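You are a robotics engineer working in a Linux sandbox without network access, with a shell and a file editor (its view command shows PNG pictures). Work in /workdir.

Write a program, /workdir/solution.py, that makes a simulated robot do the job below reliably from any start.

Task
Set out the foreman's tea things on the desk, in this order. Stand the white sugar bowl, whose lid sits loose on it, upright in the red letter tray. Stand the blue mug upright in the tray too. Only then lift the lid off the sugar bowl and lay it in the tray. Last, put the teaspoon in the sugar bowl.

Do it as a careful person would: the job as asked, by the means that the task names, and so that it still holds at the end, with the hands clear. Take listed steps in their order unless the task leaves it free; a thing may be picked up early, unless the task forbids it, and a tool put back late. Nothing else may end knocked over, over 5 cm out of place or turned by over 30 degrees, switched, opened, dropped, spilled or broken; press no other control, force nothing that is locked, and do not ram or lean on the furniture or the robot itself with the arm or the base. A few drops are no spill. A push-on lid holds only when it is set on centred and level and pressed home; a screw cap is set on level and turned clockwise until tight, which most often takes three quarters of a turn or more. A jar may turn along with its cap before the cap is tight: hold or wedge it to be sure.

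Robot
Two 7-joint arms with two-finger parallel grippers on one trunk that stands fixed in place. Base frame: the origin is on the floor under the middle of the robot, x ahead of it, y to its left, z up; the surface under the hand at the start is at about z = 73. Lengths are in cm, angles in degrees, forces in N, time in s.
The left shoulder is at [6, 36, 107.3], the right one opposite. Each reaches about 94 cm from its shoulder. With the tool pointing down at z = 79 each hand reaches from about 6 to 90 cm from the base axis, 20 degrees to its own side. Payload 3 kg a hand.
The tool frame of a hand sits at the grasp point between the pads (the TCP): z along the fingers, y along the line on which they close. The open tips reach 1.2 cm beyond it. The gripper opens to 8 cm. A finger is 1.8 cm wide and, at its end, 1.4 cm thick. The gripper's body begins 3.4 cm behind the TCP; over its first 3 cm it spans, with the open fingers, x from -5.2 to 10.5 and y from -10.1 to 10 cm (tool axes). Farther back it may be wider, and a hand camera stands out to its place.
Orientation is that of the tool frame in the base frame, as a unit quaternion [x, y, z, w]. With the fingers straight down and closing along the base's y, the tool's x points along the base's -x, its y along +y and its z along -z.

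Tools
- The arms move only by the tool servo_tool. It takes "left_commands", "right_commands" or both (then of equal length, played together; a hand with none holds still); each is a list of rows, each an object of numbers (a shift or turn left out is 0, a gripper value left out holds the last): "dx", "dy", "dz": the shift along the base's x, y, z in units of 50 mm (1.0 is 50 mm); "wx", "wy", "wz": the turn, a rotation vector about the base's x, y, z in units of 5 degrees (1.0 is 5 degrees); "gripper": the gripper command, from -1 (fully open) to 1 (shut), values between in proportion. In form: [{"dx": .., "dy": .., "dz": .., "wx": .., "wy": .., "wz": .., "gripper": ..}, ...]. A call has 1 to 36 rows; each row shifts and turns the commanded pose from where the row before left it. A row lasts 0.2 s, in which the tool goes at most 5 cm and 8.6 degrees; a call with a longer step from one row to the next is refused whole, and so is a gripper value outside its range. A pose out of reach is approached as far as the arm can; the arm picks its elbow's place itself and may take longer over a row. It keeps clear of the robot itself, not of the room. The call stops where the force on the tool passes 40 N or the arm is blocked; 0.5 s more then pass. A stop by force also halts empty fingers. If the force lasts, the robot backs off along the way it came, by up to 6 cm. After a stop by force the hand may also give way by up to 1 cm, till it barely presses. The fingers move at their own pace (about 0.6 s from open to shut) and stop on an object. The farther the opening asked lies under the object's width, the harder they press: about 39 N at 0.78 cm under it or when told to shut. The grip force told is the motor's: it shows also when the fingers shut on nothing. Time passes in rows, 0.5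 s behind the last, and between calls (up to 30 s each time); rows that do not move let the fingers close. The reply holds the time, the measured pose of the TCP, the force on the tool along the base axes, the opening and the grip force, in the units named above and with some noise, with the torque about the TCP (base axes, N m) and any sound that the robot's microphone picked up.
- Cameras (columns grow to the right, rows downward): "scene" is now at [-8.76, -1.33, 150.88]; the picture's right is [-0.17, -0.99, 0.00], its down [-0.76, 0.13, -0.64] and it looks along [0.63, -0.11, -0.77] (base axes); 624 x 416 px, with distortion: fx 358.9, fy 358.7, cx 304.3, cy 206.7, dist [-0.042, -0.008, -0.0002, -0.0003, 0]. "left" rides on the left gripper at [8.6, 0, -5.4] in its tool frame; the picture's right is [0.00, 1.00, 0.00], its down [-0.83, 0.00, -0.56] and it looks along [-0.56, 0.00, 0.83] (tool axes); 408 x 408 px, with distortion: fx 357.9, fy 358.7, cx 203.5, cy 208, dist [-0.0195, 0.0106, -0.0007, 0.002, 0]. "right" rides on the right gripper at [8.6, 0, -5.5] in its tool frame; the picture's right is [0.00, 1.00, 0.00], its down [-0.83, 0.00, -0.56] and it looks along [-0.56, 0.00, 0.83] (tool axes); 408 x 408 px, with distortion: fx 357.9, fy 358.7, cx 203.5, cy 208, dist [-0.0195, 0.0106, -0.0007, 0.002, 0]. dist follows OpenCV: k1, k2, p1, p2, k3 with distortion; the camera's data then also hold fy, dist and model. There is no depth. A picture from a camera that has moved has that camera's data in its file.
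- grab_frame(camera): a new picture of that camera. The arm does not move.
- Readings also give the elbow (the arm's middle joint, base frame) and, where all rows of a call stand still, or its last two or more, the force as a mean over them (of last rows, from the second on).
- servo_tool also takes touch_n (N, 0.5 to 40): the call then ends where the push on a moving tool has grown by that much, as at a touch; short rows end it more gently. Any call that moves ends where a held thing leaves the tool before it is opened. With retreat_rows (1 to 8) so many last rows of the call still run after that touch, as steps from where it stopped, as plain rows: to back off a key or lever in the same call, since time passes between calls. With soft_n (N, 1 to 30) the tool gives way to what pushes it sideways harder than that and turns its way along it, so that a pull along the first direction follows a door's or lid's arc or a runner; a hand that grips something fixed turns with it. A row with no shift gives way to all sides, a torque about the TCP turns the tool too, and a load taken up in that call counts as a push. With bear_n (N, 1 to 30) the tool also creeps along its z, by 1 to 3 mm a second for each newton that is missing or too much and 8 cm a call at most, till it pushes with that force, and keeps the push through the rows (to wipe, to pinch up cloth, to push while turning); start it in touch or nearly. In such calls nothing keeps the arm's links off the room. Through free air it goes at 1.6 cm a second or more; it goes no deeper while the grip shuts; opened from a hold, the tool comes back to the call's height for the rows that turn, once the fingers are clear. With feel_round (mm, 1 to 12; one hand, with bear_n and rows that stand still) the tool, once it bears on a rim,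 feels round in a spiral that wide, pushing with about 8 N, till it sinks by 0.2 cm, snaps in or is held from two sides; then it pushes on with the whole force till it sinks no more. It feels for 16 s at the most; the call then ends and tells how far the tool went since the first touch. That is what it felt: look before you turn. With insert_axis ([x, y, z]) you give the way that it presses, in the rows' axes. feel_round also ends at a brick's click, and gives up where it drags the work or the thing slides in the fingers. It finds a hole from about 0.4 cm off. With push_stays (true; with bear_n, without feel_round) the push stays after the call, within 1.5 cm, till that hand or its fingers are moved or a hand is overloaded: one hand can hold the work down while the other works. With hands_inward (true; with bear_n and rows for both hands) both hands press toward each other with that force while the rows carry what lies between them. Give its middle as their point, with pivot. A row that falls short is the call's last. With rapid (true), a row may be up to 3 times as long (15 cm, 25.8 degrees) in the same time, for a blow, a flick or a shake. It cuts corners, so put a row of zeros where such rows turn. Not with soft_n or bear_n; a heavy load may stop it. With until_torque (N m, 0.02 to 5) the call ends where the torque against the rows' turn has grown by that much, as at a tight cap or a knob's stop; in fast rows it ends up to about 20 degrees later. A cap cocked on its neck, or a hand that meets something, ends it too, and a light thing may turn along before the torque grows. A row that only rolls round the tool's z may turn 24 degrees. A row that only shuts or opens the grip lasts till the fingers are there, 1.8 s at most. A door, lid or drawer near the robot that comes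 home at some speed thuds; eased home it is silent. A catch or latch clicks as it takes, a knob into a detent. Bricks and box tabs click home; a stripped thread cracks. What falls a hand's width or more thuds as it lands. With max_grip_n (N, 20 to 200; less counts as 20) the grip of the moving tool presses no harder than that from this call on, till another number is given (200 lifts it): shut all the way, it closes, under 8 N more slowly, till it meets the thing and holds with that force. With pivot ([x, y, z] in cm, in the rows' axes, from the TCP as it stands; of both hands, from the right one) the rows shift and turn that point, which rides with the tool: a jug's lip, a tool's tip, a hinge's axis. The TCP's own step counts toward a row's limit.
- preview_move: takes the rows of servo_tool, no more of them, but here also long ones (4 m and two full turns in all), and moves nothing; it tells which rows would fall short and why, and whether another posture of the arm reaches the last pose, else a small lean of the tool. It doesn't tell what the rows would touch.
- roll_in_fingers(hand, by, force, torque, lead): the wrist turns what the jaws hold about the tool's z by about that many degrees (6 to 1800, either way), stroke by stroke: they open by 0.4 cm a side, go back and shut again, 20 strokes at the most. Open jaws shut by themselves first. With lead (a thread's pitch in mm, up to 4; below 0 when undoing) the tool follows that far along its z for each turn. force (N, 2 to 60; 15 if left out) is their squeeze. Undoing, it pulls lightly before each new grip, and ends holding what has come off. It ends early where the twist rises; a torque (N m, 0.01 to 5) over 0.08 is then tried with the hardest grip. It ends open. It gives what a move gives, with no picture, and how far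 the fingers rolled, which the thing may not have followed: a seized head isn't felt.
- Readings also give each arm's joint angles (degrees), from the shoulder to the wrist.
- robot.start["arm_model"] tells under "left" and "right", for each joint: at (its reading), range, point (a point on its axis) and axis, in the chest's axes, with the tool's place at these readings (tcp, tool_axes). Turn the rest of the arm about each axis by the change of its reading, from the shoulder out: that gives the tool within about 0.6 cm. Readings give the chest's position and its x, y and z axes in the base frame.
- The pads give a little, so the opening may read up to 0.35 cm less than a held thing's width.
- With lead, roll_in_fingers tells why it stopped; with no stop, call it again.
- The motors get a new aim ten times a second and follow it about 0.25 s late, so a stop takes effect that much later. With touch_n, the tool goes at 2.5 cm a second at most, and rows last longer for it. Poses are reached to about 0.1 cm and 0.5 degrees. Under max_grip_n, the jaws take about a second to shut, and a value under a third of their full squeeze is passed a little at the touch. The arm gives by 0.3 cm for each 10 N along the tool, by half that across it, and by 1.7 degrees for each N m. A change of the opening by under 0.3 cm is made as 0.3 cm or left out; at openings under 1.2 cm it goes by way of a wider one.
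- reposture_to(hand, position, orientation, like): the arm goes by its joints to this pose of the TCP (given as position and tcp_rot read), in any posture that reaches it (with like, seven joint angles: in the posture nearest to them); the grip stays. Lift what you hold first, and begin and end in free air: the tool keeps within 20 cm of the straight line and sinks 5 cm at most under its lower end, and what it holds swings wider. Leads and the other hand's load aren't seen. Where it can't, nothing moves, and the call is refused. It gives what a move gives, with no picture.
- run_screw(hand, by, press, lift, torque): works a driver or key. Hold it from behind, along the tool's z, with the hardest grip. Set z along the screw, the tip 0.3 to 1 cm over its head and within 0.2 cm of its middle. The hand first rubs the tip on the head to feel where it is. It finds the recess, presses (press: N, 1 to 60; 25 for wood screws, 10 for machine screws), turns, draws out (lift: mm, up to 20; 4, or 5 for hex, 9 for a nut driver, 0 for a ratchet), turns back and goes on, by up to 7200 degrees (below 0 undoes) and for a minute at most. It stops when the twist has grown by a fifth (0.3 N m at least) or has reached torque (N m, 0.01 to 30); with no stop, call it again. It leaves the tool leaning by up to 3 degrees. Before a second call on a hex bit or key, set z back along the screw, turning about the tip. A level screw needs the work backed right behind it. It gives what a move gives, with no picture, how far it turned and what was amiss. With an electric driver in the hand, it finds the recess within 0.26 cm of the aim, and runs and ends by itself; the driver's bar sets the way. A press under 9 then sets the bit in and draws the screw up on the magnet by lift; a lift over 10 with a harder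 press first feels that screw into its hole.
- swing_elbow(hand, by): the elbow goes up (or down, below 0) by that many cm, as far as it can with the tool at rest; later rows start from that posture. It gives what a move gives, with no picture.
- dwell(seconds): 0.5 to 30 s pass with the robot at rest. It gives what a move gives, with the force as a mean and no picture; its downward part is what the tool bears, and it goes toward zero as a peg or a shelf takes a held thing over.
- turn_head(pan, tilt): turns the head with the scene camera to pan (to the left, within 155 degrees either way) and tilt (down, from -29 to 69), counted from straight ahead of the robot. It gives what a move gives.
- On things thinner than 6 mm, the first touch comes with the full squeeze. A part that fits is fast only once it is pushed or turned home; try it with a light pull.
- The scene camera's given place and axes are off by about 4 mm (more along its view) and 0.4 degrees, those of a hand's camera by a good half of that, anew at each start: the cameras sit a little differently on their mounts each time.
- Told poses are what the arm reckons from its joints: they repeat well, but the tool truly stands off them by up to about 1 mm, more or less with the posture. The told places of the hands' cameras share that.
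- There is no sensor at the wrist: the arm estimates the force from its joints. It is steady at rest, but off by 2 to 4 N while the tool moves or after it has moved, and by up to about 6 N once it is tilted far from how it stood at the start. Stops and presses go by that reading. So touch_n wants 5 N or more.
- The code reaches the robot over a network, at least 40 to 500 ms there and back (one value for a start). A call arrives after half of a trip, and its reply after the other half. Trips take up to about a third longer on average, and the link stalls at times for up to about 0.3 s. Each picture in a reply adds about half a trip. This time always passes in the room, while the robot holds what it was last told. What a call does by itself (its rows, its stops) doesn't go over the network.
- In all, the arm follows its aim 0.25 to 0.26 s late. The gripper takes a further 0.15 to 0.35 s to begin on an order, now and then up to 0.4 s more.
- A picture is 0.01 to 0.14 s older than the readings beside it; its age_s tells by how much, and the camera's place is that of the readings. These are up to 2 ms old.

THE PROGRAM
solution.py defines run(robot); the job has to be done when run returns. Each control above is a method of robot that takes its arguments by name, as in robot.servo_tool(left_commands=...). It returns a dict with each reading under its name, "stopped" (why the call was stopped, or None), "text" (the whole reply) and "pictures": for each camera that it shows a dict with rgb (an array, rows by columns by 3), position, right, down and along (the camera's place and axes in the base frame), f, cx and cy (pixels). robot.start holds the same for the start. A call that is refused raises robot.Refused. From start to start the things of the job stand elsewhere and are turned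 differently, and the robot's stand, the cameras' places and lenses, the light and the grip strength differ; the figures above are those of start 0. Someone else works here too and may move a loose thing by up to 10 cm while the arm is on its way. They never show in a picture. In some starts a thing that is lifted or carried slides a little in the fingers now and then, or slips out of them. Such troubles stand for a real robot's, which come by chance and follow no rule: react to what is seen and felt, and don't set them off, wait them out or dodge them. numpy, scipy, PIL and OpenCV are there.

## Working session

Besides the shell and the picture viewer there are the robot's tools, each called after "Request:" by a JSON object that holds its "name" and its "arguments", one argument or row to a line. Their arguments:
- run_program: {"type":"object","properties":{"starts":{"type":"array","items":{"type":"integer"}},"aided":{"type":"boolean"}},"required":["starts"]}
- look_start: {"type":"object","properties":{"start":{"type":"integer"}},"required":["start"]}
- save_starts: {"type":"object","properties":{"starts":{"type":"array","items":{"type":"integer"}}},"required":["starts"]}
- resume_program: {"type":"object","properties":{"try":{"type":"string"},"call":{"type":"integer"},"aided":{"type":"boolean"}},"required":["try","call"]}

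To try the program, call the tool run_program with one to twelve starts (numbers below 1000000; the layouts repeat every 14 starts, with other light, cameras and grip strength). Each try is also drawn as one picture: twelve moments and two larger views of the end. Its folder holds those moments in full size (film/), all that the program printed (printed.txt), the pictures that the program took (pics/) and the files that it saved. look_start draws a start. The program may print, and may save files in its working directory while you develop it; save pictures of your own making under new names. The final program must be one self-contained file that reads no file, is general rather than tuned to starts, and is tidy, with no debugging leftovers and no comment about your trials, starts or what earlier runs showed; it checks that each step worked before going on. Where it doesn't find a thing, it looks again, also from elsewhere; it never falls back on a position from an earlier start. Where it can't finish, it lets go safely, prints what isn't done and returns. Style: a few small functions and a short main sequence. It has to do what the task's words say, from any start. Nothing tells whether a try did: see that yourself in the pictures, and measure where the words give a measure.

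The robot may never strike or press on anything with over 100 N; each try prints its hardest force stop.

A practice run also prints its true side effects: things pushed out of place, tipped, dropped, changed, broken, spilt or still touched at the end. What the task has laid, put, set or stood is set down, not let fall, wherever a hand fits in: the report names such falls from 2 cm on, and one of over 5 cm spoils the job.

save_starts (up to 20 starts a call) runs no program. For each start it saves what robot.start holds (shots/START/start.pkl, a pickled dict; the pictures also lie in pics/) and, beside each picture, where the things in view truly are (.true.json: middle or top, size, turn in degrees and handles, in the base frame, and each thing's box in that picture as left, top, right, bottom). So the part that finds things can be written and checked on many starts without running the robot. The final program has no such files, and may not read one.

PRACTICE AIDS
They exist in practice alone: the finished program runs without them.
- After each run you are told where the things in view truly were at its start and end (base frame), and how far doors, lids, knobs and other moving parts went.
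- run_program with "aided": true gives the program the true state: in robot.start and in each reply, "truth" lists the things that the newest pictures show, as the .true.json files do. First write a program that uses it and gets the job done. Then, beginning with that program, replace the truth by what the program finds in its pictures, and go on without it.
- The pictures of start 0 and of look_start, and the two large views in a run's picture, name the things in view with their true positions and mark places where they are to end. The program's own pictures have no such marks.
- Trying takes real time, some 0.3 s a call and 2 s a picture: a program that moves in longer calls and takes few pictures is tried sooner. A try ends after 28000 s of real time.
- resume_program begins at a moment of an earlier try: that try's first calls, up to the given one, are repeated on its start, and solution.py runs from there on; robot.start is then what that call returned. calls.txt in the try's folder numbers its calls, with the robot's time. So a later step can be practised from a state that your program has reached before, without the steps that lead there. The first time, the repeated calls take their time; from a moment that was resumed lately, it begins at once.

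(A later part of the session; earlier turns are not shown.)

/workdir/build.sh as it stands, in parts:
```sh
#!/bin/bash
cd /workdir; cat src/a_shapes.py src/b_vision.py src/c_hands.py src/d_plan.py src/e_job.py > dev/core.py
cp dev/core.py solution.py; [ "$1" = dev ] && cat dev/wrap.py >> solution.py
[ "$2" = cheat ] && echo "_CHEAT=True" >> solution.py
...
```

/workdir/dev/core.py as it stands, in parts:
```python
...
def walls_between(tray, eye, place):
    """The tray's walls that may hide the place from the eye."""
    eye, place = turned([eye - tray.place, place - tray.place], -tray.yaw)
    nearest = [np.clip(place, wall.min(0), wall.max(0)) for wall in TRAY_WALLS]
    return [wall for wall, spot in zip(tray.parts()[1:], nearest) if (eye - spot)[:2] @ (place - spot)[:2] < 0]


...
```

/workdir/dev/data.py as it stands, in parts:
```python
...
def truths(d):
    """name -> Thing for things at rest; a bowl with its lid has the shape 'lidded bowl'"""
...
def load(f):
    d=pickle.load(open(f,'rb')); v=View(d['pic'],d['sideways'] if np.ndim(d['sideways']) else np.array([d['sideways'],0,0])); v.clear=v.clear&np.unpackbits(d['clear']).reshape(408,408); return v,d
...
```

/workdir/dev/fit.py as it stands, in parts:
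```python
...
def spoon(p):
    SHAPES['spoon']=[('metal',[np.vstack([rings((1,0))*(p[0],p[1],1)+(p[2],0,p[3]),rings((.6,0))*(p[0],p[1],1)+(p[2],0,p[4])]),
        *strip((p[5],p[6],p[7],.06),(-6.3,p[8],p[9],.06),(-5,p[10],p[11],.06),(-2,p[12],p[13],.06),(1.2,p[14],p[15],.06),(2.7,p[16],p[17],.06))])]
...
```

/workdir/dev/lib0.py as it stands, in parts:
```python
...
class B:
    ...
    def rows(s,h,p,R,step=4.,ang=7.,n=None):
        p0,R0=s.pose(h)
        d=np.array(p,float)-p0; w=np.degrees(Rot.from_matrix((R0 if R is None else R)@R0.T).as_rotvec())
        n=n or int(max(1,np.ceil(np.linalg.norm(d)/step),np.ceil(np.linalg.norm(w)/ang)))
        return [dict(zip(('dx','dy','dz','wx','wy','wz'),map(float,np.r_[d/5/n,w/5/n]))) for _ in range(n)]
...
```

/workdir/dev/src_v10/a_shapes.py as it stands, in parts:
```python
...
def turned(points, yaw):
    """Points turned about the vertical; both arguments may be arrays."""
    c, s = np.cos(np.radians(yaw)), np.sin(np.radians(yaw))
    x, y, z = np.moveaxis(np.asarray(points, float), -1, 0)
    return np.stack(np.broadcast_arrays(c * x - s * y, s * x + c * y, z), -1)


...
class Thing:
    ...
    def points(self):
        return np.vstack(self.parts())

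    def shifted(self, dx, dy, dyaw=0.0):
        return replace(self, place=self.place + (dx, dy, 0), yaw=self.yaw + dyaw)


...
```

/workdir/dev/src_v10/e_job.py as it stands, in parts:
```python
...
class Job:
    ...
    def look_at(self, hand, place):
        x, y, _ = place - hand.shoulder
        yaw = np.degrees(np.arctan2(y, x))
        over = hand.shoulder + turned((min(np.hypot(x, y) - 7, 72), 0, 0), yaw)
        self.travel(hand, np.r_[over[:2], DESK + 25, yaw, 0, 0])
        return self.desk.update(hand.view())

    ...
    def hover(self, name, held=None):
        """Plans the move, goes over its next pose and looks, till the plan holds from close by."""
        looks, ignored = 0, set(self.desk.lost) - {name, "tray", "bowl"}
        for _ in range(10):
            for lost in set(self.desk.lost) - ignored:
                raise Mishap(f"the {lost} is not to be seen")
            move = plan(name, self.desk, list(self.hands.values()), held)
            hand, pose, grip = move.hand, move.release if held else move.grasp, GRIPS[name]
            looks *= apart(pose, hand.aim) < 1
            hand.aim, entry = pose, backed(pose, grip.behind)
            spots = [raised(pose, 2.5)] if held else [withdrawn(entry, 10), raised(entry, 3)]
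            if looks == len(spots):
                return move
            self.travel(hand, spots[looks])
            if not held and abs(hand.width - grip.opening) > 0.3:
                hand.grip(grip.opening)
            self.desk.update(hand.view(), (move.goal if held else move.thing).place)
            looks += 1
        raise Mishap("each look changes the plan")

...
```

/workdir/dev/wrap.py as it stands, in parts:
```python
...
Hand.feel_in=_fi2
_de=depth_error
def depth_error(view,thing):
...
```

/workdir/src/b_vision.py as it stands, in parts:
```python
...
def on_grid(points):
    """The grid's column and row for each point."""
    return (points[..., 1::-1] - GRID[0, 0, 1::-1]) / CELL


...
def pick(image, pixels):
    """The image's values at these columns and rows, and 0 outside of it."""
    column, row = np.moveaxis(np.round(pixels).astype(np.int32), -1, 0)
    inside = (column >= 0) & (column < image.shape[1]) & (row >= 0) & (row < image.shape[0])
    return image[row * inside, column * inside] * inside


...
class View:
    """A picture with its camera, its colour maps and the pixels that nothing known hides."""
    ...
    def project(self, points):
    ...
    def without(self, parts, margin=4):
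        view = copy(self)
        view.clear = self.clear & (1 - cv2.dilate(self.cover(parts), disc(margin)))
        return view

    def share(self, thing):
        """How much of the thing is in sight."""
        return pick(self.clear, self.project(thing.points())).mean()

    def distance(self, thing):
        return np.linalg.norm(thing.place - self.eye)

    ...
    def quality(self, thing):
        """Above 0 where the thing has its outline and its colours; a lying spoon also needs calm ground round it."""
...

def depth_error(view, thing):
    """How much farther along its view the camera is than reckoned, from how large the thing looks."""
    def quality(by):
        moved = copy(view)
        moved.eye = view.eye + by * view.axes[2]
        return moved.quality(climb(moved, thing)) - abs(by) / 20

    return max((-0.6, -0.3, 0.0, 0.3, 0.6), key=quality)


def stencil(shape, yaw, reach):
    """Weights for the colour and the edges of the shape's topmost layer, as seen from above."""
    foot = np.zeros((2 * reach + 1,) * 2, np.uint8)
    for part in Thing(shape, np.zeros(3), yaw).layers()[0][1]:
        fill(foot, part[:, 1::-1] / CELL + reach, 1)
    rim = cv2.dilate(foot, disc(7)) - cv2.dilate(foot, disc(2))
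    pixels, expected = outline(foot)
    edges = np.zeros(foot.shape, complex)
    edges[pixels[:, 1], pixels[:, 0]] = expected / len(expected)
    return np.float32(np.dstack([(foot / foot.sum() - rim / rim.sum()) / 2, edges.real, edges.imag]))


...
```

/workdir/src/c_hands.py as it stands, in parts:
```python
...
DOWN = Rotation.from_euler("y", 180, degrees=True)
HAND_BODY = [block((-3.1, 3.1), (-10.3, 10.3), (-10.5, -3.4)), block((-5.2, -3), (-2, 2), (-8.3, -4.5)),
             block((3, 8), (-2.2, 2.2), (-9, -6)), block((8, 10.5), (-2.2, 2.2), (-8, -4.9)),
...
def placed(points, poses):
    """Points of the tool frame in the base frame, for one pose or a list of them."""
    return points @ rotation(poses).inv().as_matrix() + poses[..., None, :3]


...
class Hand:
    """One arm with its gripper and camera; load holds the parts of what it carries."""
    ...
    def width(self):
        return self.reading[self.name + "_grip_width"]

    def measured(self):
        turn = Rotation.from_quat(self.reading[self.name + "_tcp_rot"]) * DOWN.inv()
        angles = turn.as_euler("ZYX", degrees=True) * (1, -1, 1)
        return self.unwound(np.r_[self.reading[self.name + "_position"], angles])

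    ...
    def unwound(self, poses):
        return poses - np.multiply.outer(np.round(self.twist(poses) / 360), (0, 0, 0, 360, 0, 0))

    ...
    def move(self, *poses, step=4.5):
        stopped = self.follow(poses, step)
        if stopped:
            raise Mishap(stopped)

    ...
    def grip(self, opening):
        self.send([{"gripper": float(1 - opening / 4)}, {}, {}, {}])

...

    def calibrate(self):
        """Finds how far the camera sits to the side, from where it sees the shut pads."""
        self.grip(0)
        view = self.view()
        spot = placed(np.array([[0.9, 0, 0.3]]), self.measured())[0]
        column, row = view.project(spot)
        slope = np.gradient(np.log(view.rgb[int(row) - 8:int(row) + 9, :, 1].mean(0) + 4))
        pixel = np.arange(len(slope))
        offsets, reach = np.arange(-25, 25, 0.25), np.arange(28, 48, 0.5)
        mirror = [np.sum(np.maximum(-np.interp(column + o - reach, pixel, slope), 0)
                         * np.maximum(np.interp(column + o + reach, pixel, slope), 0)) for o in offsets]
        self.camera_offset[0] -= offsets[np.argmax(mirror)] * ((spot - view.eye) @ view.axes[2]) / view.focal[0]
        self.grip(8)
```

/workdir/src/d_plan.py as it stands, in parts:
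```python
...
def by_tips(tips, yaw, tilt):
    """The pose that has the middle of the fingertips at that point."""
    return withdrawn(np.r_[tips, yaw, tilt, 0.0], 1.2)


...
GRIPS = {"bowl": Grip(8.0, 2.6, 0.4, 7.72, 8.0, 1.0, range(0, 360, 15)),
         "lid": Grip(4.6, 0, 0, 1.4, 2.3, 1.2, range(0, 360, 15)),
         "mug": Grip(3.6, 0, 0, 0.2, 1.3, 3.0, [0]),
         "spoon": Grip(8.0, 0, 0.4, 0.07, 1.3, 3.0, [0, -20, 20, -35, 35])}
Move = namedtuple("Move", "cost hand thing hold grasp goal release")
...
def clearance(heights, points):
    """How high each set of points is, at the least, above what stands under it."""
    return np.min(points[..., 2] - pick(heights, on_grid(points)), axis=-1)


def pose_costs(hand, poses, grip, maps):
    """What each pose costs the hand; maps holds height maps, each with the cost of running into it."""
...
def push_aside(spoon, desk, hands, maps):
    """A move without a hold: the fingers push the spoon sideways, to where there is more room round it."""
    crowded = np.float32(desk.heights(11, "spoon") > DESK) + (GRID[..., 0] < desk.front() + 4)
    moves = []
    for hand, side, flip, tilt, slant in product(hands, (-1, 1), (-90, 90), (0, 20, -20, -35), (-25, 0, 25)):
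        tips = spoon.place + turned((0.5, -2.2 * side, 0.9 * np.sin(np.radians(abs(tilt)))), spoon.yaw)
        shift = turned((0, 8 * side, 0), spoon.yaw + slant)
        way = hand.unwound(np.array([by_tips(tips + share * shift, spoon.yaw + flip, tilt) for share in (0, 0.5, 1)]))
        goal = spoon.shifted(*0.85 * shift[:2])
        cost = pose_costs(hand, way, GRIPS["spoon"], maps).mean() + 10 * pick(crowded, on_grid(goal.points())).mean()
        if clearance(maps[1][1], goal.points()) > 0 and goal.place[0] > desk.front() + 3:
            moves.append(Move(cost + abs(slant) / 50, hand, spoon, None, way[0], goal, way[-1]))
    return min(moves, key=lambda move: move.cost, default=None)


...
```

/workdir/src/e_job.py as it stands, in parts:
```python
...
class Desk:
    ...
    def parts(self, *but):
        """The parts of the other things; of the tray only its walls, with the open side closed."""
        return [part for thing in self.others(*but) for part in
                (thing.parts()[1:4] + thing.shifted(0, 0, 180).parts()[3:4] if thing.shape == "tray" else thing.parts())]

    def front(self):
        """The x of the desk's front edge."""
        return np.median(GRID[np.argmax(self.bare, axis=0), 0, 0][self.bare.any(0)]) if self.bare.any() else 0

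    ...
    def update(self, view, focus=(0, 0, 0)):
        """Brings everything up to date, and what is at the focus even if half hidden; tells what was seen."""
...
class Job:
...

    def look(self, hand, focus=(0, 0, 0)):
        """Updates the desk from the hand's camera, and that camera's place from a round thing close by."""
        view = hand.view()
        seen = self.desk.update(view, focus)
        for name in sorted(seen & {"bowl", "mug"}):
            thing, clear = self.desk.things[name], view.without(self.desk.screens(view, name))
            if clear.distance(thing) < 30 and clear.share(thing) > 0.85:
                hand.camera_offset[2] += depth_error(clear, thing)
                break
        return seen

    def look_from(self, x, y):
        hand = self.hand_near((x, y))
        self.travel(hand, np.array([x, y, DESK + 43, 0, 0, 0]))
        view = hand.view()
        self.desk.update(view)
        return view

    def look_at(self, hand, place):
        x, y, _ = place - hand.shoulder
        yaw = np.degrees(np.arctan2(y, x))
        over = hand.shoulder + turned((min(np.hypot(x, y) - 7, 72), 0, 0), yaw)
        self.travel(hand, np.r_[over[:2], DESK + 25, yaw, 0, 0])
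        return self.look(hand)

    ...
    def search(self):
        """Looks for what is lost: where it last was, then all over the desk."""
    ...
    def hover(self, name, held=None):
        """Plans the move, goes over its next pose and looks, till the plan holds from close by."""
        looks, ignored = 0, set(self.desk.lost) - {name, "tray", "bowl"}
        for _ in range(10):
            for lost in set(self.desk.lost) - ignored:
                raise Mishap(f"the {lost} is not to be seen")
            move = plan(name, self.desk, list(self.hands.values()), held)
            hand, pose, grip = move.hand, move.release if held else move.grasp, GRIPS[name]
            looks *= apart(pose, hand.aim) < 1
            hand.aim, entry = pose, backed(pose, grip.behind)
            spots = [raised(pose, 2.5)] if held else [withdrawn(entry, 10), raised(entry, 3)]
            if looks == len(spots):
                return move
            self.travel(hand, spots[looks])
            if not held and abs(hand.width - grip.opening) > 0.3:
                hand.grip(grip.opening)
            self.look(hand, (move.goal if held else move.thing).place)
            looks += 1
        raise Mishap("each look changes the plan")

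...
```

View /workdir/dev/v.png

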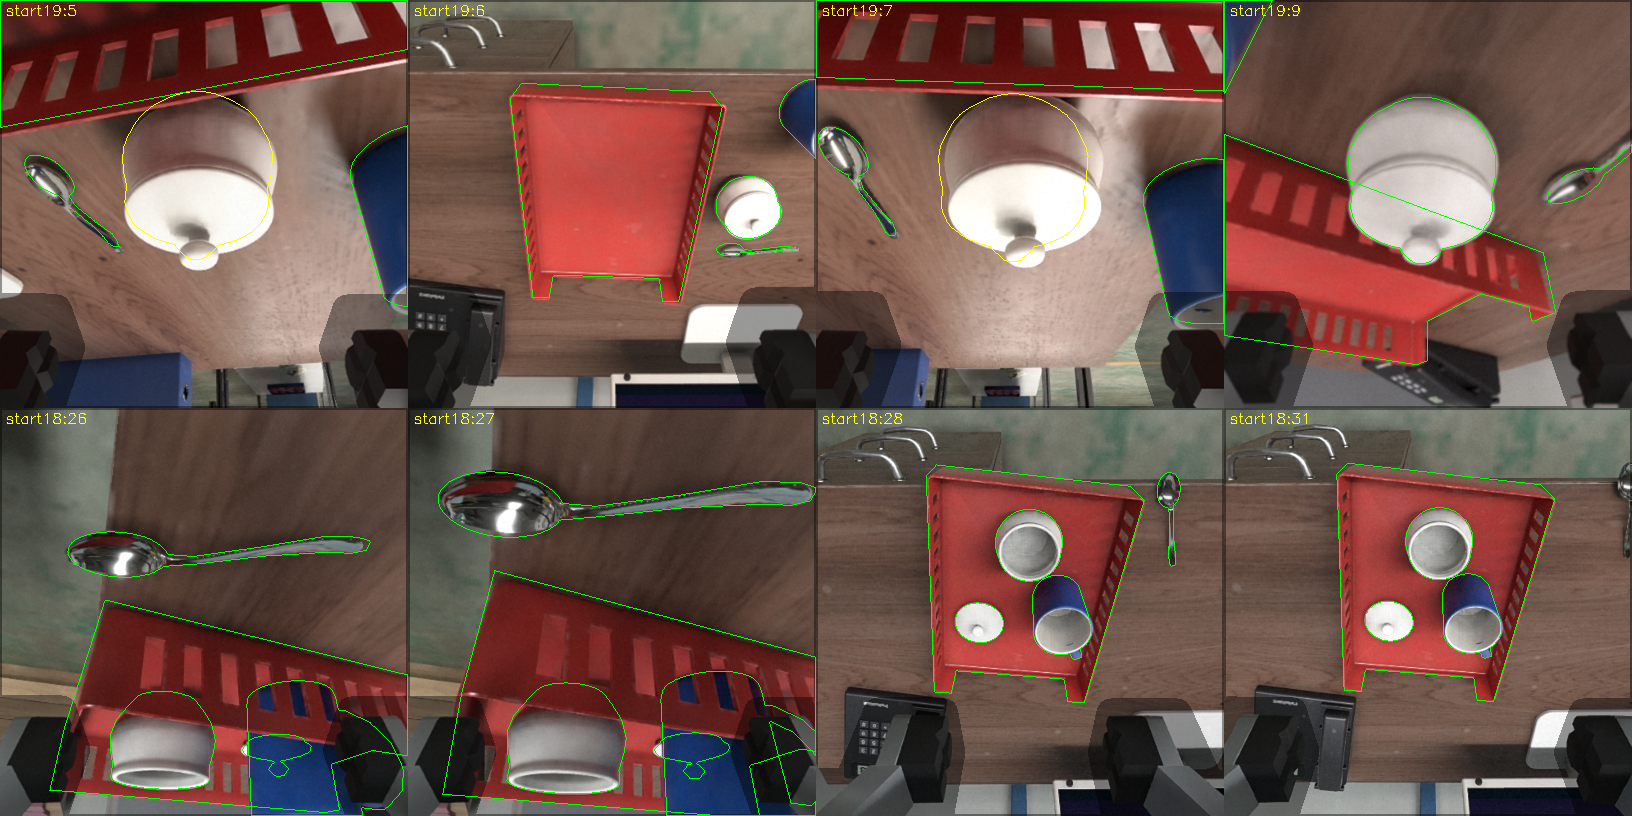

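```bash
cd /workdir/dev && cat > along4.py <<'E'
from data import *
import json,re,os
from scipy.optimize import minimize
from multiprocessing import Pool
def one(r):
    out=[]
    lines=open(f'/workdir/runs/{r}/log.txt').read().splitlines(); who={}; s=None
    for l in lines:
        m=re.match(r'  [\d.]+ ([lr]) n=',l)
        if m: s=m.group(1)
        if l.startswith('LOOK'): who[int(l.split()[1])]=s
    for side in ('left','right'):
        items=[]
        for n,s in who.items():
            if s!=side[0] or len(items)>=5: continue
            v,d=load(f'/workdir/runs/{r}/v{n:02d}.pkl'); v.eye=np.array(d['pic']['position']); T=truths(d)
            if d['held']: continue
            for k in ('bowl','mug','lid'):
                if k in T and v.distance(T[k])<30 and v.share(T[k])>.85:
                    tr=T.get('tray'); vv=v.without([p for kk,t in T.items() if kk not in(k,'tray') for p in t.parts()]+(walls_between(tr,v.eye,T[k].place) if tr else []))
                    if vv.share(T[k])>.85: items.append((vv,T[k]))
        if len(items)<2: continue
        def f(o):
            t=0
            for v,th in items:
                v2=copy(v); v2.eye=v.eye+o@v.axes; t-=v2.quality(th)
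            return t/len(items)
        g=min((np.array(o) for o in product(np.arange(-.6,.61,.15),np.arange(-.75,.76,.15),(-.4,.2,.8))),key=f)
        res=minimize(f,g,method='Nelder-Mead',options=dict(initial_simplex=np.vstack([g,g+np.diag([.1,.1,.35])]),xatol=.02,fatol=.003))
        out.append((r,side,res.x,-res.fun,len(items)))
    return out
runs=['018_start%d'%i for i in(4,18,14,15,17,19)]+['017_start%d'%i for i in(8,12,13,16)]+['016_start%d'%i for i in(1,2,6,11)]+['015_start%d'%i for i in(3,5,7,9,10)]
with Pool(2) as p: R=sum(p.map(one,runs),[])
pickle.dump(R,open('offs.pkl','wb'))
for r in R: print(r[0],r[1],np.round(r[2],2),round(r[3],2),r[4])
E
timeout 570 python3 along4.py
```

```text
018_start4 left [ 0.15  0.19 -0.01] 0.55 2
018_start4 right [0.15 0.1  0.35] 0.55 2
018_start18 left [-0.1  -0.04 -0.16] 0.37 5
018_start18 right [-0.14 -0.18 -0.17] 0.56 2
018_start14 right [ 0.2  -0.37  0.19] 0.36 5
018_start15 left [ 0.24 -0.35 -0.38] 0.36 3
018_start15 right [ 0.19 -0.19  0.34] 0.46 4
018_start17 left [ 0.38 -0.11  0.43] 0.44 2
018_start17 right [ 0.07 -0.05  0.14] 0.48 4
018_start19 left [-0.06 -0.17  0.29] 0.53 2
018_start19 right [ 0.17 -0.46  0.77] 0.35 5
017_start8 left [-0.15 -0.12  0.07] 0.43 3
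017_start8 right [0.06 0.07 0.2 ] 0.35 5
017_start12 left [-0.03 -0.06  0.05] 0.43 2
017_start12 right [ 0.03 -0.25  0.19] 0.38 4
017_start13 left [-0.08 -0.12  0.45] 0.42 2
017_start13 right [-0.01 -0.2   0.15] 0.51 4
017_start16 left [0.05 0.   0.3 ] 0.39 3
017_start16 right [ 0.14 -0.2   0.22] 0.53 4
016_start1 left [ 0.03 -0.06  0.3 ] 0.44 4
016_start1 right [ 0.14 -0.17 -0.32] 0.48 4
016_start2 left [0.13 0.27 0.59] 0.37 2
016_start2 right [ 0.17 -0.05  0.06] 0.36 5
016_start6 left [-0.21 -0.18 -0.09] 0.44 4
016_start6 right [-0.17  0.06 -0.3 ] 0.59 2
016_start11 left [-0.15  0.11 -0.08] 0.4 3
016_start11 right [0.23 0.04 0.68] 0.42 5
015_start3 left [ 0.13 -0.38  0.39] 0.4 5
015_start3 right [ 0.08  0.12 -0.21] 0.36 5
015_start5 right [-0.06 -0.16  0.17] 0.37 5
015_start7 left [ 0.06 -0.09 -0.64] 0.42 3
015_start7 right [-0.31 -0.29 -0.52] 0.39 2
015_start9 left [ 0.13 -0.17 -0.19] 0.29 3
015_start9 right [ 0.1  -0.09 -0.1 ] 0.27 4
015_start10 left [ 0.16 -0.22  0.56] 0.38 2
015_start10 right [-0.12 -0.02  0.34] 0.49 5
```

```bash
cd /workdir/dev && cat > along5.py <<'E'
from data import *
import json,re
R=pickle.load(open('offs.pkl','rb')); rows=[]
for r,side,o,q,n in R:
    fs=sorted(glob.glob(f'/workdir/runs/{r}/pics/*_{side}.png')); f=fs[1]
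    pic=json.load(open(f[:-3]+'json')); pic['rgb']=cv2.imread(f)[...,::-1]; v=View(pic,np.zeros(3))
    p0=json.load(open(fs[0][:-3]+'json')); p0['rgb']=cv2.imread(fs[0])[...,::-1]; v0=View(p0,np.zeros(3))
    line=[l for l in open(f'/workdir/runs/{r}/log.txt') if re.match(r'  [\d.]+ '+side[0],l)][0]
    p=np.array(eval(re.search(r'\[.*?\]',line).group()))
    spot=placed(np.array([[0.9,0,-0.7]]),p)[0]; column,row=v.project(spot); c,rw=int(column),int(row)
    ch=np.abs(v.logs-v0.logs).sum(2)[rw-30:rw+30,c-42:c+43]; prof=np.minimum(ch,.6).mean(1); g=np.gradient(prof); k=np.argmax(g); top=rw-30+k+ (g[k+1]-g[k-1])/(2*(2*g[k]-g[k-1]-g[k+1]))
    res=[]
    for mode in (0,1):
        band=v.rgb[int(top)+10:int(top)+40,:,1].astype(float)
        a=np.log(band.mean(0)+4) if mode==0 else band.mean(0)
        slope=np.gradient(a); pixel=np.arange(len(slope))
        offsets,reach=np.arange(-25,25,.25)[:,None],np.arange(26,42,.25)
        m=np.maximum(-np.interp(column+offsets-reach,pixel,slope),0)*np.maximum(np.interp(column+offsets+reach,pixel,slope),0)
        i=np.argmax(m.sum(1)); res.append((m[i]@reach)/m[i].sum())
    depth=(spot-v.eye)@v.axes[2]
    v2=copy(v); v2.eye=v.eye+o@v.axes; pr=v2.project(spot); d2=(spot-v2.eye)@v.axes[2]
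    rows.append((offsets[i,0],pr[0]-column,top-row,pr[1]-row,res[0]*depth/358,res[1]*depth/358,o[2],g[k],np.sort(g[np.abs(np.arange(60)-k)>4])[-1],depth))
    print(r,side,np.round(rows[-1],2))
A=np.array(rows)
print('col resid',np.std(A[:,0]-A[:,1]),np.mean(A[:,0]-A[:,1]),'row resid',np.std(A[:,2]-A[:,3]),np.mean(A[:,2]-A[:,3]),'raw',A[:,3].std(),A[:,2].mean())
for k in (4,5):
    est=A[:,9]*(1-A[:,k].mean()/A[:,k]); print(A[:,k].mean(),'along resid',np.std(est-A[:,6]),'raw',A[:,6].std(),A[:,6].mean(),np.corrcoef(est,A[:,6])[0,1])
E
python3 along5.py
```

```text
018_start4 left [-4.250e+00 -6.500e+00  2.131e+01 -8.370e+00  8.100e-01  8.200e-01
 -1.000e-02  3.000e-02  2.000e-02  8.210e+00]
018_start4 right [-1.925e+01 -6.960e+00  1.888e+01  2.470e+00  9.200e-01  9.200e-01
  3.500e-01  2.000e-02  1.000e-02  8.200e+00]
018_start18 left [ 3.    4.33 23.66 -1.36  0.64  0.67 -0.16  0.05  0.05  8.22]
018_start18 right [-1.675e+01  6.050e+00  2.589e+01  4.440e+00  6.800e-01  6.600e-01
 -1.700e-01  2.000e-02  1.000e-02  8.170e+00]
018_start14 right [-4.500e+00 -8.800e+00  6.040e+00  2.016e+01  6.400e-01  6.500e-01
  1.900e-01  1.000e-02  0.000e+00  8.120e+00]
018_start15 left [-5.5  -9.86 -2.74  7.25  0.62  0.63 -0.38  0.03  0.    8.23]
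018_start15 right [-5.250e+00 -8.760e+00  2.676e+01  1.557e+01  6.200e-01  6.200e-01
  3.400e-01  1.000e-02  0.000e+00  8.180e+00]
018_start17 left [-1.225e+01 -1.752e+01  9.430e+00  1.367e+01  6.600e-01  6.800e-01
  4.300e-01  3.000e-02  1.000e-02  8.250e+00]
018_start17 right [-1.5  -3.2  -0.03  5.15  0.63  0.63  0.14  0.    0.    8.21]
018_start19 left [ 3.25  2.58 11.18 13.27  0.63  0.64  0.29  0.05  0.03  8.2 ]
018_start19 right [ -4.25  -7.71 -25.51  38.26   0.81   0.82   0.77   0.     0.     8.19]
017_start8 left [ 6.5   6.61 -2.08  6.73  0.62  0.63  0.07  0.07  0.07  8.25]
017_start8 right [ -1.75  -2.79 -10.34   0.98   0.64   0.66   0.2    0.     0.     8.23]
017_start12 left [-1.65e+01  1.32e+00  1.51e+01  3.78e+00  8.90e-01  8.90e-01  5.00e-02
  1.00e-02  0.00e+00  8.22e+00]
017_start12 right [-1.225e+01 -1.080e+00  2.621e+01  1.504e+01  6.200e-01  8.600e-01
  1.900e-01  1.000e-02  0.000e+00  8.180e+00]
017_start13 left [ 5.    3.64 11.93 14.51  0.64  0.65  0.45  0.03  0.    8.21]
017_start13 right [ 3.750e+00  5.700e-01 -3.130e+00  1.183e+01  6.300e-01  6.400e-01
  1.500e-01  1.000e-02  0.000e+00  8.190e+00]
017_start16 left [-3.25 -2.37  1.21  5.81  0.78  0.79  0.3   0.03  0.    8.23]
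017_start16 right [-3.000e+00 -6.040e+00  1.636e+01  1.345e+01  6.200e-01  6.300e-01
  2.200e-01  1.000e-02  1.000e-02  8.210e+00]
016_start1 left [ 3.   -1.33  0.07  8.63  0.65  0.66  0.3   0.04  0.    8.23]
016_start1 right [-1.25 -5.88 27.4   1.14  0.72  0.72 -0.32  0.05  0.    8.23]
016_start2 left [-2.25 -6.18  2.55 -0.35  0.66  0.68  0.59  0.03  0.03  8.2 ]
016_start2 right [-4.   -7.39 -5.87  3.05  0.63  0.64  0.06  0.01  0.    8.19]
016_start6 left [-3.    8.86 10.06  5.92  0.81  0.81 -0.09  0.02  0.    8.24]
016_start6 right [ 3.500e+00  7.060e+00 -1.395e+01 -8.320e+00  6.200e-01  6.300e-01
 -3.000e-01  1.000e-02  0.000e+00  8.240e+00]Traceback (most recent call last):
  File "/workdir/dev/along5.py", line 11, in <module>
    ch=np.abs(v.logs-v0.logs).sum(2)[rw-30:rw+30,c-42:c+43]; prof=np.minimum(ch,.6).mean(1); g=np.gradient(prof); k=np.argmax(g); top=rw-30+k+ (g[k+1]-g[k-1])/(2*(2*g[k]-g[k-1]-g[k+1]))
                                                                                                                                                ~^^^^^
IndexError: index 60 is out of bounds for axis 0 with size 60
```

```bash
cd /workdir/dev && sed -i 's/\[\[0.9,0,-0.7\]\]/[[0.9,0,1.1]]/; s/    print(r,side,np.round(rows\[-1\],2))/    print(r[2:],side[0],np.round(rows[-1],2).tolist())/' along5.py && python3 along5.py
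```

```text
8_start4 l [-3.75, -5.51, -10.14, -7.06, 0.86, 0.88, -0.01, 0.18, 0.01, 9.7]
8_start4 r [-6.75, -5.86, -0.46, -0.23, 0.89, 0.9, 0.35, 0.23, 0.01, 9.69]
8_start18 l [2.75, 3.68, 1.32, -0.19, 0.84, 0.86, -0.16, 0.23, 0.01, 9.71]
8_start18 r [9.75, 5.14, 0.03, 4.83, 0.85, 0.86, -0.17, 0.14, 0.01, 9.66]
8_start14 r [-4.25, -7.44, 12.98, 15.82, 0.88, 0.89, 0.19, 0.16, 0.01, 9.61]
8_start15 l [-5.0, -8.44, 5.67, 8.54, 0.83, 0.85, -0.38, 0.21, 0.01, 9.72]
8_start15 r [-5.25, -7.39, 4.82, 10.89, 0.9, 0.91, 0.34, 0.14, 0.02, 9.67]
8_start17 l [-12.5, -14.75, 7.23, 8.76, 0.92, 0.93, 0.43, 0.24, 0.0, 9.74]
8_start17 r [-1.75, -2.71, -0.92, 3.45, 0.89, 0.9, 0.14, 0.2, 0.01, 9.7]
8_start19 l [3.0, 2.17, 6.79, 9.33, 0.89, 0.9, 0.29, 0.23, 0.01, 9.69]
8_start19 r [-3.75, -6.5, 24.67, 26.79, 0.94, 0.95, 0.77, 0.2, 0.01, 9.68]
7_start8 l [6.5, 5.6, 0.95, 5.29, 0.87, 0.89, 0.07, 0.24, 0.04, 9.74]
7_start8 r [-2.25, -2.35, -1.85, -0.48, 0.89, 0.9, 0.2, 0.08, 0.02, 9.72]
7_start12 l [-4.25, 1.11, 2.15, 2.88, 0.88, 0.89, 0.05, 0.16, 0.01, 9.7]
7_start12 r [-0.5, -0.94, 7.63, 11.51, 0.86, 0.88, 0.19, 0.21, 0.01, 9.66]
7_start13 l [5.0, 3.06, 7.74, 9.25, 0.9, 0.92, 0.45, 0.08, 0.01, 9.7]
7_start13 r [3.75, 0.48, 4.66, 9.1, 0.88, 0.89, 0.15, 0.23, 0.01, 9.68]
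7_start16 l [-0.5, -2.0, -2.58, 2.95, 0.9, 0.91, 0.3, 0.2, 0.01, 9.72]
7_start16 r [-3.0, -5.11, 5.13, 9.94, 0.88, 0.89, 0.22, 0.18, 0.01, 9.7]
6_start1 l [2.75, -1.13, 3.71, 5.35, 0.91, 0.92, 0.3, 0.22, 0.01, 9.72]
6_start1 r [-2.0, -5.03, 0.52, 2.93, 0.84, 0.85, -0.32, 0.19, 0.0, 9.72]
6_start2 l [-2.25, -5.2, 1.95, -4.27, 0.93, 0.94, 0.59, 0.22, 0.03, 9.69]
6_start2 r [-3.25, -6.26, 2.07, 2.24, 0.88, 0.88, 0.06, 0.22, 0.01, 9.68]
6_start6 l [5.75, 7.53, 1.4, 5.61, 0.87, 0.88, -0.09, 0.14, 0.01, 9.73]
6_start6 r [4.25, 6.04, -3.78, -5.26, 0.85, 0.86, -0.3, 0.18, 0.01, 9.73]
6_start11 l [8.25, 5.27, -3.13, -4.81, 0.86, 0.87, -0.08, 0.19, 0.02, 9.75]
6_start11 r [-8.25, -8.99, 4.34, 6.05, 0.92, 0.93, 0.68, 0.17, 0.01, 9.72]
5_start3 l [-2.25, -4.99, 18.71, 18.37, 0.92, 0.93, 0.39, 0.23, 0.01, 9.71]
5_start3 r [2.25, -2.9, -5.04, -6.42, 0.85, 0.86, -0.21, 0.23, 0.0, 9.63]
5_start5 r [-0.5, 2.17, 3.76, 7.74, 0.89, 0.89, 0.17, 0.12, 0.01, 9.7]
5_start7 l [-0.25, -1.95, -4.16, -3.13, 0.82, 0.83, -0.64, 0.23, 0.01, 9.75]
5_start7 r [9.75, 11.06, -1.42, 5.19, 0.83, 0.84, -0.52, 0.08, 0.01, 9.71]
5_start9 l [-3.25, -4.69, -1.7, 4.2, 0.85, 0.86, -0.19, 0.2, 0.01, 9.7]
5_start9 r [-2.0, -3.75, 0.2, 2.21, 0.86, 0.87, -0.1, 0.17, 0.01, 9.64]
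5_start10 l [-2.25, -6.18, 11.73, 14.4, 0.92, 0.93, 0.56, 0.21, 0.01, 9.72]
5_start10 r [2.0, 4.53, -5.48, 4.39, 0.89, 0.91, 0.34, 0.19, 0.0, 9.71]
col resid 2.258600434163059 1.3392699338328542 row resid 2.9009188804660213 -2.406619501405716 raw 7.060543087536294 2.7641825920756418
0.8790998572777251 along resid 0.08114291527275998 raw 0.32584029805455555 0.11304158850423114 0.9688927299639614
0.8902615762824504 along resid 0.07786985613679487 raw 0.32584029805455555 0.11304158850423114 0.9712209337551018
```

```bash
cd /workdir && cat > dev/ed.py <<'E'
V,H,P,J,A,W='src/b_vision.py','src/c_hands.py','src/d_plan.py','src/e_job.py','src/a_shapes.py','dev/wrap.py'
def sub(f,a,b):
    s=open(f).read(); assert s.count(a)==1,(f,a,s.count(a)); open(f,'w').write(s.replace(a,b))
def cut(f,a,z,b=''):
    s=open(f).read(); assert s.count(a)==1,(f,a,s.count(a)); i=s.index(a); j=s.index(z,i+1) if z else len(s); open(f,'w').write(s[:i]+b+s[j:])
E
PYTHONPATH=dev python3 - <<'E'
from ed import *
cut(V,'def depth_error','def stencil(shape')
cut(W,'_de=depth_error',None)
cut(J,'    def look(self, hand, focus','    def look_from')
sub(J,'return self.look(hand)','return self.desk.update(hand.view())')
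sub(J,'self.look(hand, (move.goal if held else move.thing).place)','self.desk.update(hand.view(), (move.goal if held else move.thing).place)')
cut(H,'    def calibrate(self):',None,'''    def calibrate(self):
        """Finds where the camera truly sits, from where and how wide it sees the shut pads."""
        before = self.view()
        self.grip(0)
        view = self.view()
        self.grip(8)
        tip = placed(PAD_TIP[None], self.measured())[0]
        pixel, half_width = find_pads(before, view, view.project(tip))
        expected = view.axes @ (tip - view.eye)
        ray = expected / expected[2] + np.r_[(pixel - view.project(tip)) / view.focal, 0]
        self.camera_offset = np.clip(expected - ray * PAD_HALF_WIDTH * view.focal[0] / half_width, -1.5, 1.5)
''')
sub(H,'HAND_BODY = [','PAD_TIP, PAD_HALF_WIDTH = np.array([0.9, 0, 1.2]), 0.87\nHAND_BODY = [')
open(V,'a').write('''

def find_pads(before, view, near):
    """The pixel at the tip of the dark pads that have shut between the views, and half of their width."""
    column, row = np.round(near).astype(int)
    change = np.minimum(np.abs(view.logs - before.logs).sum(2), 0.6)[row - 35:row + 40, column - 42:column + 43]
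    top = row - 35 + np.argmax(np.gradient(change.mean(1)))
    slope = np.gradient(np.log(view.rgb[top + 10:top + 40, :, 1].mean(0) + 4))
    middles, reach = column + np.arange(-25, 25, 0.25), np.arange(26, 42, 0.25)
    left, right = (np.interp(middles[:, None] + side * reach, np.arange(len(slope)), side * slope) for side in (-1, 1))
    mirrored = np.maximum(left, 0) * np.maximum(right, 0) + 1e-9
    best = np.argmax(mirrored.sum(1))
    return np.array([middles[best], top]), np.average(reach, weights=mirrored[best])
''')
cut(P,'    for hand, side, flip, tilt, slant in','    return min(moves','''    for hand, side, flip, tilt, slant in product(hands, (-1, 1), (-90, 90), (0, 20, -20, -35), range(-30, 31, 10)):
        ahead = turned((0, side, 0), spoon.yaw + slant)
        middle = spoon.place + turned((0.5, 0, 0.9 * np.sin(np.radians(abs(tilt)))), spoon.yaw)
        way = hand.unwound(np.array([by_tips(middle + by * ahead, spoon.yaw + slant + flip, tilt)
                                     for by in (-2 - abs(slant) / 22, 2, 6)]))
        goal = spoon.shifted(*7 * ahead[:2], slant)
        if clearance(maps[1][1], goal.points()) > 0 and goal.place[0] > desk.front() + 4:
            cost = pose_costs(hand, way, GRIPS["spoon"], maps).mean() + 10 * pick(crowded, on_grid(goal.points())).mean()
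            moves.append(Move(cost, hand, spoon, None, way[0], goal, way[-1]))
''')
E
./build.sh dev; cd dev; python3 offp.py 4; cat > along6.py <<'E'
from data import *
import json,re
R=pickle.load(open('offs.pkl','rb')); rows=[]
for r,side,o,q,n in R:
    fs=sorted(glob.glob(f'/workdir/runs/{r}/pics/*_{side}.png'))
    def V(f):
        pic=json.load(open(f[:-3]+'json')); pic['rgb']=cv2.imread(f)[...,::-1]; return View(pic,np.zeros(3))
    line=[l for l in open(f'/workdir/runs/{r}/log.txt') if re.match(r'  [\d.]+ '+side[0],l)][0]
    p=np.array(eval(re.search(r'\[.*?\]',line).group()))
    class H: pass
    h=H(); it=iter([V(fs[0]),V(fs[1])]); h.view=lambda:next(it); h.grip=lambda x:0; h.measured=lambda:p
    Hand.calibrate(h); rows.append(np.r_[h.camera_offset,o])
A=np.array(rows); print(np.std(A[:,3:],0),np.mean(A[:,:3]-A[:,3:],0),np.std(A[:,:3]-A[:,3:],0),np.abs(A[:,:3]-A[:,3:]).max(0))
E
python3 along6.py
```

```text
1093 dev/core.py
4
   bowl  l c= 1.9 g=[73, 13, 79, -60, 0] r=[61, -12, 80, -140, 0] 0.3s 
   mug   l c= 9.6 g=[89, 19, 81, -22, 25] r=[68, -6, 82, -110, 25] 0.5s 
   lid   r c= 1.2 g=[61, -12, 83, 75, 0] r=[76, -20, 77, 80, 0] 0.2s 
   PUSH left 5.4 [  59.    5.   74. -104.   20.    0.] [  61.   14.   74. -104.   20.    0.] [61. 15. 73.] 0.5s
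   spoon l c= 4.8 g=[64, 14, 74, -14, -30] r=[61, -16, 82, -90, 26] 0.3s skew 0 s -2.6
[0.14757395 0.16072777 0.3258403 ] [-0.03453041  0.00702741  0.07705323] [0.06126888 0.07657247 0.08243552] [0.14754712 0.21099797 0.24220742]
```

Request:
{"name": "run_program", "arguments": {
  "starts": [18,19,20,21,22,23,24,25],
  "aided": true
}}

```text
start 18: the program ran to its end; ended at 281 s after 133 calls; force stops 0; side effects: none; picture: runs/019_start18/film.png
truly, at the start (base frame, cm): sugar bowl middle [73.0, 13.0, 76.2], turned 180.0 degrees; card tray top [70.9, -12.6, 73.4], turned 84.0 degrees; mug middle [91.3, 24.2, 77.7], turned 107.0 degrees; sugar bowl lid middle [73.0, 13.0, 80.6], turned -180.0 degrees; teaspoon middle [60.2, 8.0, 73.7], turned -164.0 degrees; letter tray middle [70.9, -12.6, 76.2], turned 84.0 degrees
truly, at the end (base frame, cm): sugar bowl middle [62.4, -11.8, 76.6], turned 120.0 degrees; card tray top [70.9, -12.6, 73.4], turned 84.0 degrees; mug middle [72.9, -5.8, 78.1], turned 29.0 degrees; sugar bowl lid middle [76.4, -19.2, 75.2], turned 145.0 degrees; teaspoon middle [61.9, -14.2, 79.1], turned 94.0 degrees
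truly, parts that move: monitor power button slides from 0 (shut) to 2 (open) mm: -0 at the start, -0 to -0 on the way, -0 at the end; top foremans desk drawer slides from 0 (shut) to 525 (open) mm: 0 at the start, 0 to 0 on the way, 0 at the end; desk phone zero key slides from 0 (shut) to 2 (open) mm: -0 at the start, -0 to -0 on the way, -0 at the end; middle foremans desk drawer slides from 0 (shut) to 525 (open) mm: 0 at the start, 0 to 0 on the way, 0 at the end

start 19: the program ran to its end; ended at 607 s after 290 calls; force stops 0; side effects: mug blue broken; mug blue was dropped, not set down; mug was let fall 6082 cm into its place; picture: runs/019_start19/film.png
truly, at the start (base frame, cm): sugar bowl middle [73.0, 3.0, 76.2], turned 180.0 degrees; card tray top [73.7, -16.9, 73.4], turned 87.0 degrees; mug middle [59.6, 11.6, 77.7], turned 85.0 degrees; sugar bowl lid middle [73.0, 3.0, 80.6], turned 180.0 degrees; teaspoon middle [84.6, 9.0, 73.7], turned -91.0 degrees; letter tray middle [73.7, -16.9, 76.2], turned 87.0 degrees
truly, at the end (base frame, cm): sugar bowl middle [64.4, -10.8, 76.6], turned -125.0 degrees; card tray top [73.7, -16.9, 73.4], turned 87.0 degrees; mug middle [-5816.2, 135.2, -6004.0], turned 134.0 degrees; sugar bowl lid middle [64.4, -10.8, 81.0], turned -124.0 degrees; teaspoon middle [84.6, 9.0, 73.7], turned -91.0 degrees
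truly, parts that move: monitor power button slides from 0 (shut) to 2 (open) mm: -0 at the start, -0 to -0 on the way, -0 at the end; top foremans desk drawer slides from 0 (shut) to 525 (open) mm: 0 at the start, 0 to 0 on the way, 0 at the end
mug: stopped in row 5 (right hand): the held thing left the tool; the commanded pose is now the measured one
mug: the mug is not to be seen
mug: the mug is not to be seen
mug: the mug is not to be seen
mug: the mug is not to be seen
mug: the mug is not to be seen
search: the arm fell short
mug: the mug is not to be seen
mug: the mug is not to be seen
search: the arm fell short
mug: the mug is not to be seen
mug: the mug is not to be seen
Not done: the mug is not in the tray
Not done: the lid is not in the tray
Not done: the teaspoon is not in the sugar bowl

start 20: the program ran to its end; ended at 249 s after 132 calls; force stops 0; side effects: none; picture: runs/019_start20/film.png
truly, at the start (base frame, cm): sugar bowl middle [73.0, 8.0, 76.2], turned 180.0 degrees; card tray top [69.2, -20.1, 73.4], turned 85.0 degrees; mug middle [67.3, 37.7, 77.7], turned -2.0 degrees; sugar bowl lid middle [73.0, 8.0, 80.6], turned 180.0 degrees; teaspoon middle [81.6, 32.2, 73.7], turned -5.0 degrees; letter tray middle [69.2, -20.1, 76.2], turned 85.0 degrees
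truly, at the end (base frame, cm): sugar bowl middle [79.3, -15.6, 76.6], turned -158.0 degrees; card tray top [69.2, -20.1, 73.4], turned 85.0 degrees; mug middle [61.2, -15.5, 78.1], turned -42.0 degrees; sugar bowl lid middle [67.4, -26.1, 75.2], turned -109.0 degrees; teaspoon middle [81.0, -13.7, 79.1], turned -136.0 degrees
truly, parts that move: monitor power button slides from 0 (shut) to 2 (open) mm: -0 at the start, -0 to -0 on the way, -0 at the end; top foremans desk drawer slides from 0 (shut) to 525 (open) mm: 0 at the start, 0 to 0 on the way, 0 at the end; middle foremans desk drawer slides from 0 (shut) to 525 (open) mm: 0 at the start, 0 to 0 on the way, 0 at the end; desk phone zero key slides from 0 (shut) to 2 (open) mm: -0 at the start, -0 to -0 on the way, -0 at the end; desk phone nine key slides from 0 (shut) to 2 (open) mm: -0 at the start, -0 to -0 on the way, -0 at the end

start 21: the program ran to its end; ended at 237 s after 108 calls; force stops 0; side effects: none; picture: runs/019_start21/film.png
truly, at the start (base frame, cm): sugar bowl middle [73.0, 8.0, 76.2], turned 180.0 degrees; card tray top [66.8, -19.8, 73.4], turned -178.0 degrees; mug middle [66.6, 24.6, 77.7], turned 132.0 degrees; sugar bowl lid middle [73.0, 8.0, 80.6], turned -180.0 degrees; teaspoon middle [70.8, 39.9, 73.7], turned 149.0 degrees; letter tray middle [66.8, -19.8, 76.2], turned -178.0 degrees
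truly, at the end (base frame, cm): sugar bowl middle [66.4, -10.3, 76.6], turned 130.0 degrees; card tray top [66.8, -19.8, 73.4], turned -178.0 degrees; mug middle [60.6, -18.3, 78.1], turned 105.0 degrees; sugar bowl lid middle [73.2, -25.6, 75.2], turned 75.0 degrees; teaspoon middle [68.8, -11.4, 79.1], turned 174.0 degrees
truly, parts that move: monitor power button slides from 0 (shut) to 2 (open) mm: -0 at the start, -0 to -0 on the way, -0 at the end; top foremans desk drawer slides from 0 (shut) to 525 (open) mm: 0 at the start, 0 to 0 on the way, 0 at the end; middle foremans desk drawer slides from 0 (shut) to 525 (open) mm: 0 at the start, 0 to 0 on the way, 0 at the end; desk phone zero key slides from 0 (shut) to 2 (open) mm: -0 at the start, -0 to -0 on the way, -0 at the end

start 22: the program ran to its end; ended at 308 s after 155 calls; force stops 0; side effects: none; picture: runs/019_start22/film.png
truly, at the start (base frame, cm): sugar bowl middle [73.0, 13.0, 76.2], turned 180.0 degrees; card tray top [70.2, -23.0, 73.4], turned 180.0 degrees; mug middle [66.4, 52.6, 77.7], turned 56.0 degrees; sugar bowl lid middle [73.0, 13.0, 80.6], turned 180.0 degrees; teaspoon middle [72.5, 24.5, 73.7], turned 7.0 degrees; letter tray middle [70.2, -23.0, 76.2], turned 180.0 degrees
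truly, at the end (base frame, cm): sugar bowl middle [75.6, -13.6, 76.6], turned -167.0 degrees; card tray top [70.2, -23.0, 73.4], turned 180.0 degrees; mug middle [66.0, -14.4, 78.1], turned -39.0 degrees; sugar bowl lid middle [73.4, -29.2, 75.2], turned -168.0 degrees; teaspoon middle [76.2, -11.0, 79.2], turned -105.0 degrees
truly, parts that move: monitor power button slides from 0 (shut) to 2 (open) mm: -0 at the start, -0 to -0 on the way, -0 at the end; top foremans desk drawer slides from 0 (shut) to 525 (open) mm: 0 at the start, 0 to 0 on the way, 0 at the end; middle foremans desk drawer slides from 0 (shut) to 525 (open) mm: 0 at the start, 0 to 0 on the way, 0 at the end; desk phone zero key slides from 0 (shut) to 2 (open) mm: -0 at the start, -0 to -0 on the way, -0 at the end; desk phone nine key slides from 0 (shut) to 2 (open) mm: -0 at the start, -0 to -0 on the way, -0 at the end
bowl: it slid in the fingers

start 23: the program ran to its end; ended at 304 s after 154 calls; force stops 0; side effects: none; picture: runs/019_start23/film.png
truly, at the start (base frame, cm): sugar bowl middle [73.0, 8.0, 76.2], turned 180.0 degrees; card tray top [69.0, -13.8, 73.4], turned 86.0 degrees; mug middle [73.4, 20.1, 77.7], turned 86.0 degrees; sugar bowl lid middle [73.0, 8.0, 80.6], turned 180.0 degrees; teaspoon middle [79.0, 34.8, 73.7], turned 3.0 degrees; letter tray middle [69.0, -13.8, 76.2], turned 86.0 degrees
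truly, at the end (base frame, cm): sugar bowl middle [79.1, -9.6, 76.6], turned -178.0 degrees; card tray top [69.0, -13.8, 73.4], turned 86.0 degrees; mug middle [61.8, -7.6, 78.1], turned 9.0 degrees; sugar bowl lid middle [71.6, -17.3, 75.2], turned -128.0 degrees; teaspoon middle [81.6, -10.5, 79.1], turned 166.0 degrees
truly, parts that move: monitor power button slides from 0 (shut) to 2 (open) mm: -0 at the start, -0 to -0 on the way, -0 at the end; top foremans desk drawer slides from 0 (shut) to 525 (open) mm: 0 at the start, 0 to 0 on the way, 0 at the end; middle foremans desk drawer slides from 0 (shut) to 525 (open) mm: 0 at the start, 0 to 0 on the way, 0 at the end
bowl: stopped in row 4 (left hand): the held thing left the tool; the commanded pose is now the measured one

start 24: the program ran to its end; ended at 226 s after 103 calls; force stops 0; side effects: none; picture: runs/019_start24/film.png
truly, at the start (base frame, cm): sugar bowl middle [73.0, 8.0, 76.2], turned 180.0 degrees; card tray top [67.6, -31.7, 73.4], turned 15.0 degrees; mug middle [92.3, 32.9, 77.7], turned -98.0 degrees; sugar bowl lid middle [73.0, 8.0, 80.6], turned 180.0 degrees; teaspoon middle [58.5, 27.5, 73.7], turned 120.0 degrees; letter tray middle [67.6, -31.7, 76.2], turned 15.0 degrees
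truly, at the end (base frame, cm): sugar bowl middle [70.7, -21.2, 76.6], turned -159.0 degrees; card tray top [67.6, -31.7, 73.4], turned 15.0 degrees; mug middle [96.0, 41.5, 77.7], turned -98.0 degrees; sugar bowl lid middle [70.8, -21.3, 81.0], turned -159.0 degrees; teaspoon middle [58.5, 27.5, 73.7], turned 120.0 degrees
truly, parts that move: monitor power button slides from 0 (shut) to 2 (open) mm: -0 at the start, -0 to -0 on the way, -0 at the end; top foremans desk drawer slides from 0 (shut) to 525 (open) mm: 0 at the start, 0 to 0 on the way, 0 at the end; middle foremans desk drawer slides from 0 (shut) to 525 (open) mm: 0 at the start, 0 to 0 on the way, 0 at the end
mug: there is no room for the hand
mug: there is no room for the hand
mug: there is no room for the hand
mug: there is no room for the hand
mug: there is no room for the hand
mug: there is no room for the hand
mug: there is no room for the hand
mug: there is no room for the hand
mug: there is no room for the hand
mug: there is no room for the hand
Not done: the mug is not in the tray
Not done: the lid is not in the tray
Not done: the teaspoon is not in the sugar bowl

start 25: the program ran to its end; ended at 348 s after 178 calls; force stops 0; side effects: none; picture: runs/019_start25/film.png
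truly, at the start (base frame, cm): sugar bowl middle [73.0, 3.0, 76.2], turned 180.0 degrees; card tray top [71.4, -37.6, 73.4], turned 21.0 degrees; mug middle [79.0, 15.0, 77.7], turned 159.0 degrees; sugar bowl lid middle [73.0, 3.0, 80.6], turned -180.0 degrees; teaspoon middle [58.5, 28.2, 73.7], turned -97.0 degrees; letter tray middle [71.4, -37.6, 76.2], turned 21.0 degrees
truly, at the end (base frame, cm): sugar bowl middle [73.3, -26.7, 76.6], turned -177.0 degrees; card tray top [71.4, -37.6, 73.4], turned 21.0 degrees; mug middle [70.7, -46.7, 78.1], turned 57.0 degrees; sugar bowl lid middle [62.5, -30.7, 75.2], turned 103.0 degrees; teaspoon middle [74.3, -24.4, 79.1], turned -131.0 degrees
truly, parts that move: monitor power button slides from 0 (shut) to 2 (open) mm: -0 at the start, -0 to -0 on the way, -0 at the end; top foremans desk drawer slides from 0 (shut) to 525 (open) mm: 0 at the start, 0 to 0 on the way, 0 at the end; middle foremans desk drawer slides from 0 (shut) to 525 (open) mm: 0 at the start, 0 to 0 on the way, 0 at the end; desk phone zero key slides from 0 (shut) to 2 (open) mm: -0 at the start, -0 to -0 on the way, -0 at the end; desk phone nine key slides from 0 (shut) to 2 (open) mm: -0 at the start, -0 to -0 on the way, -0 at the end
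bowl: the fingers met something
spoon: the fingers met something
```

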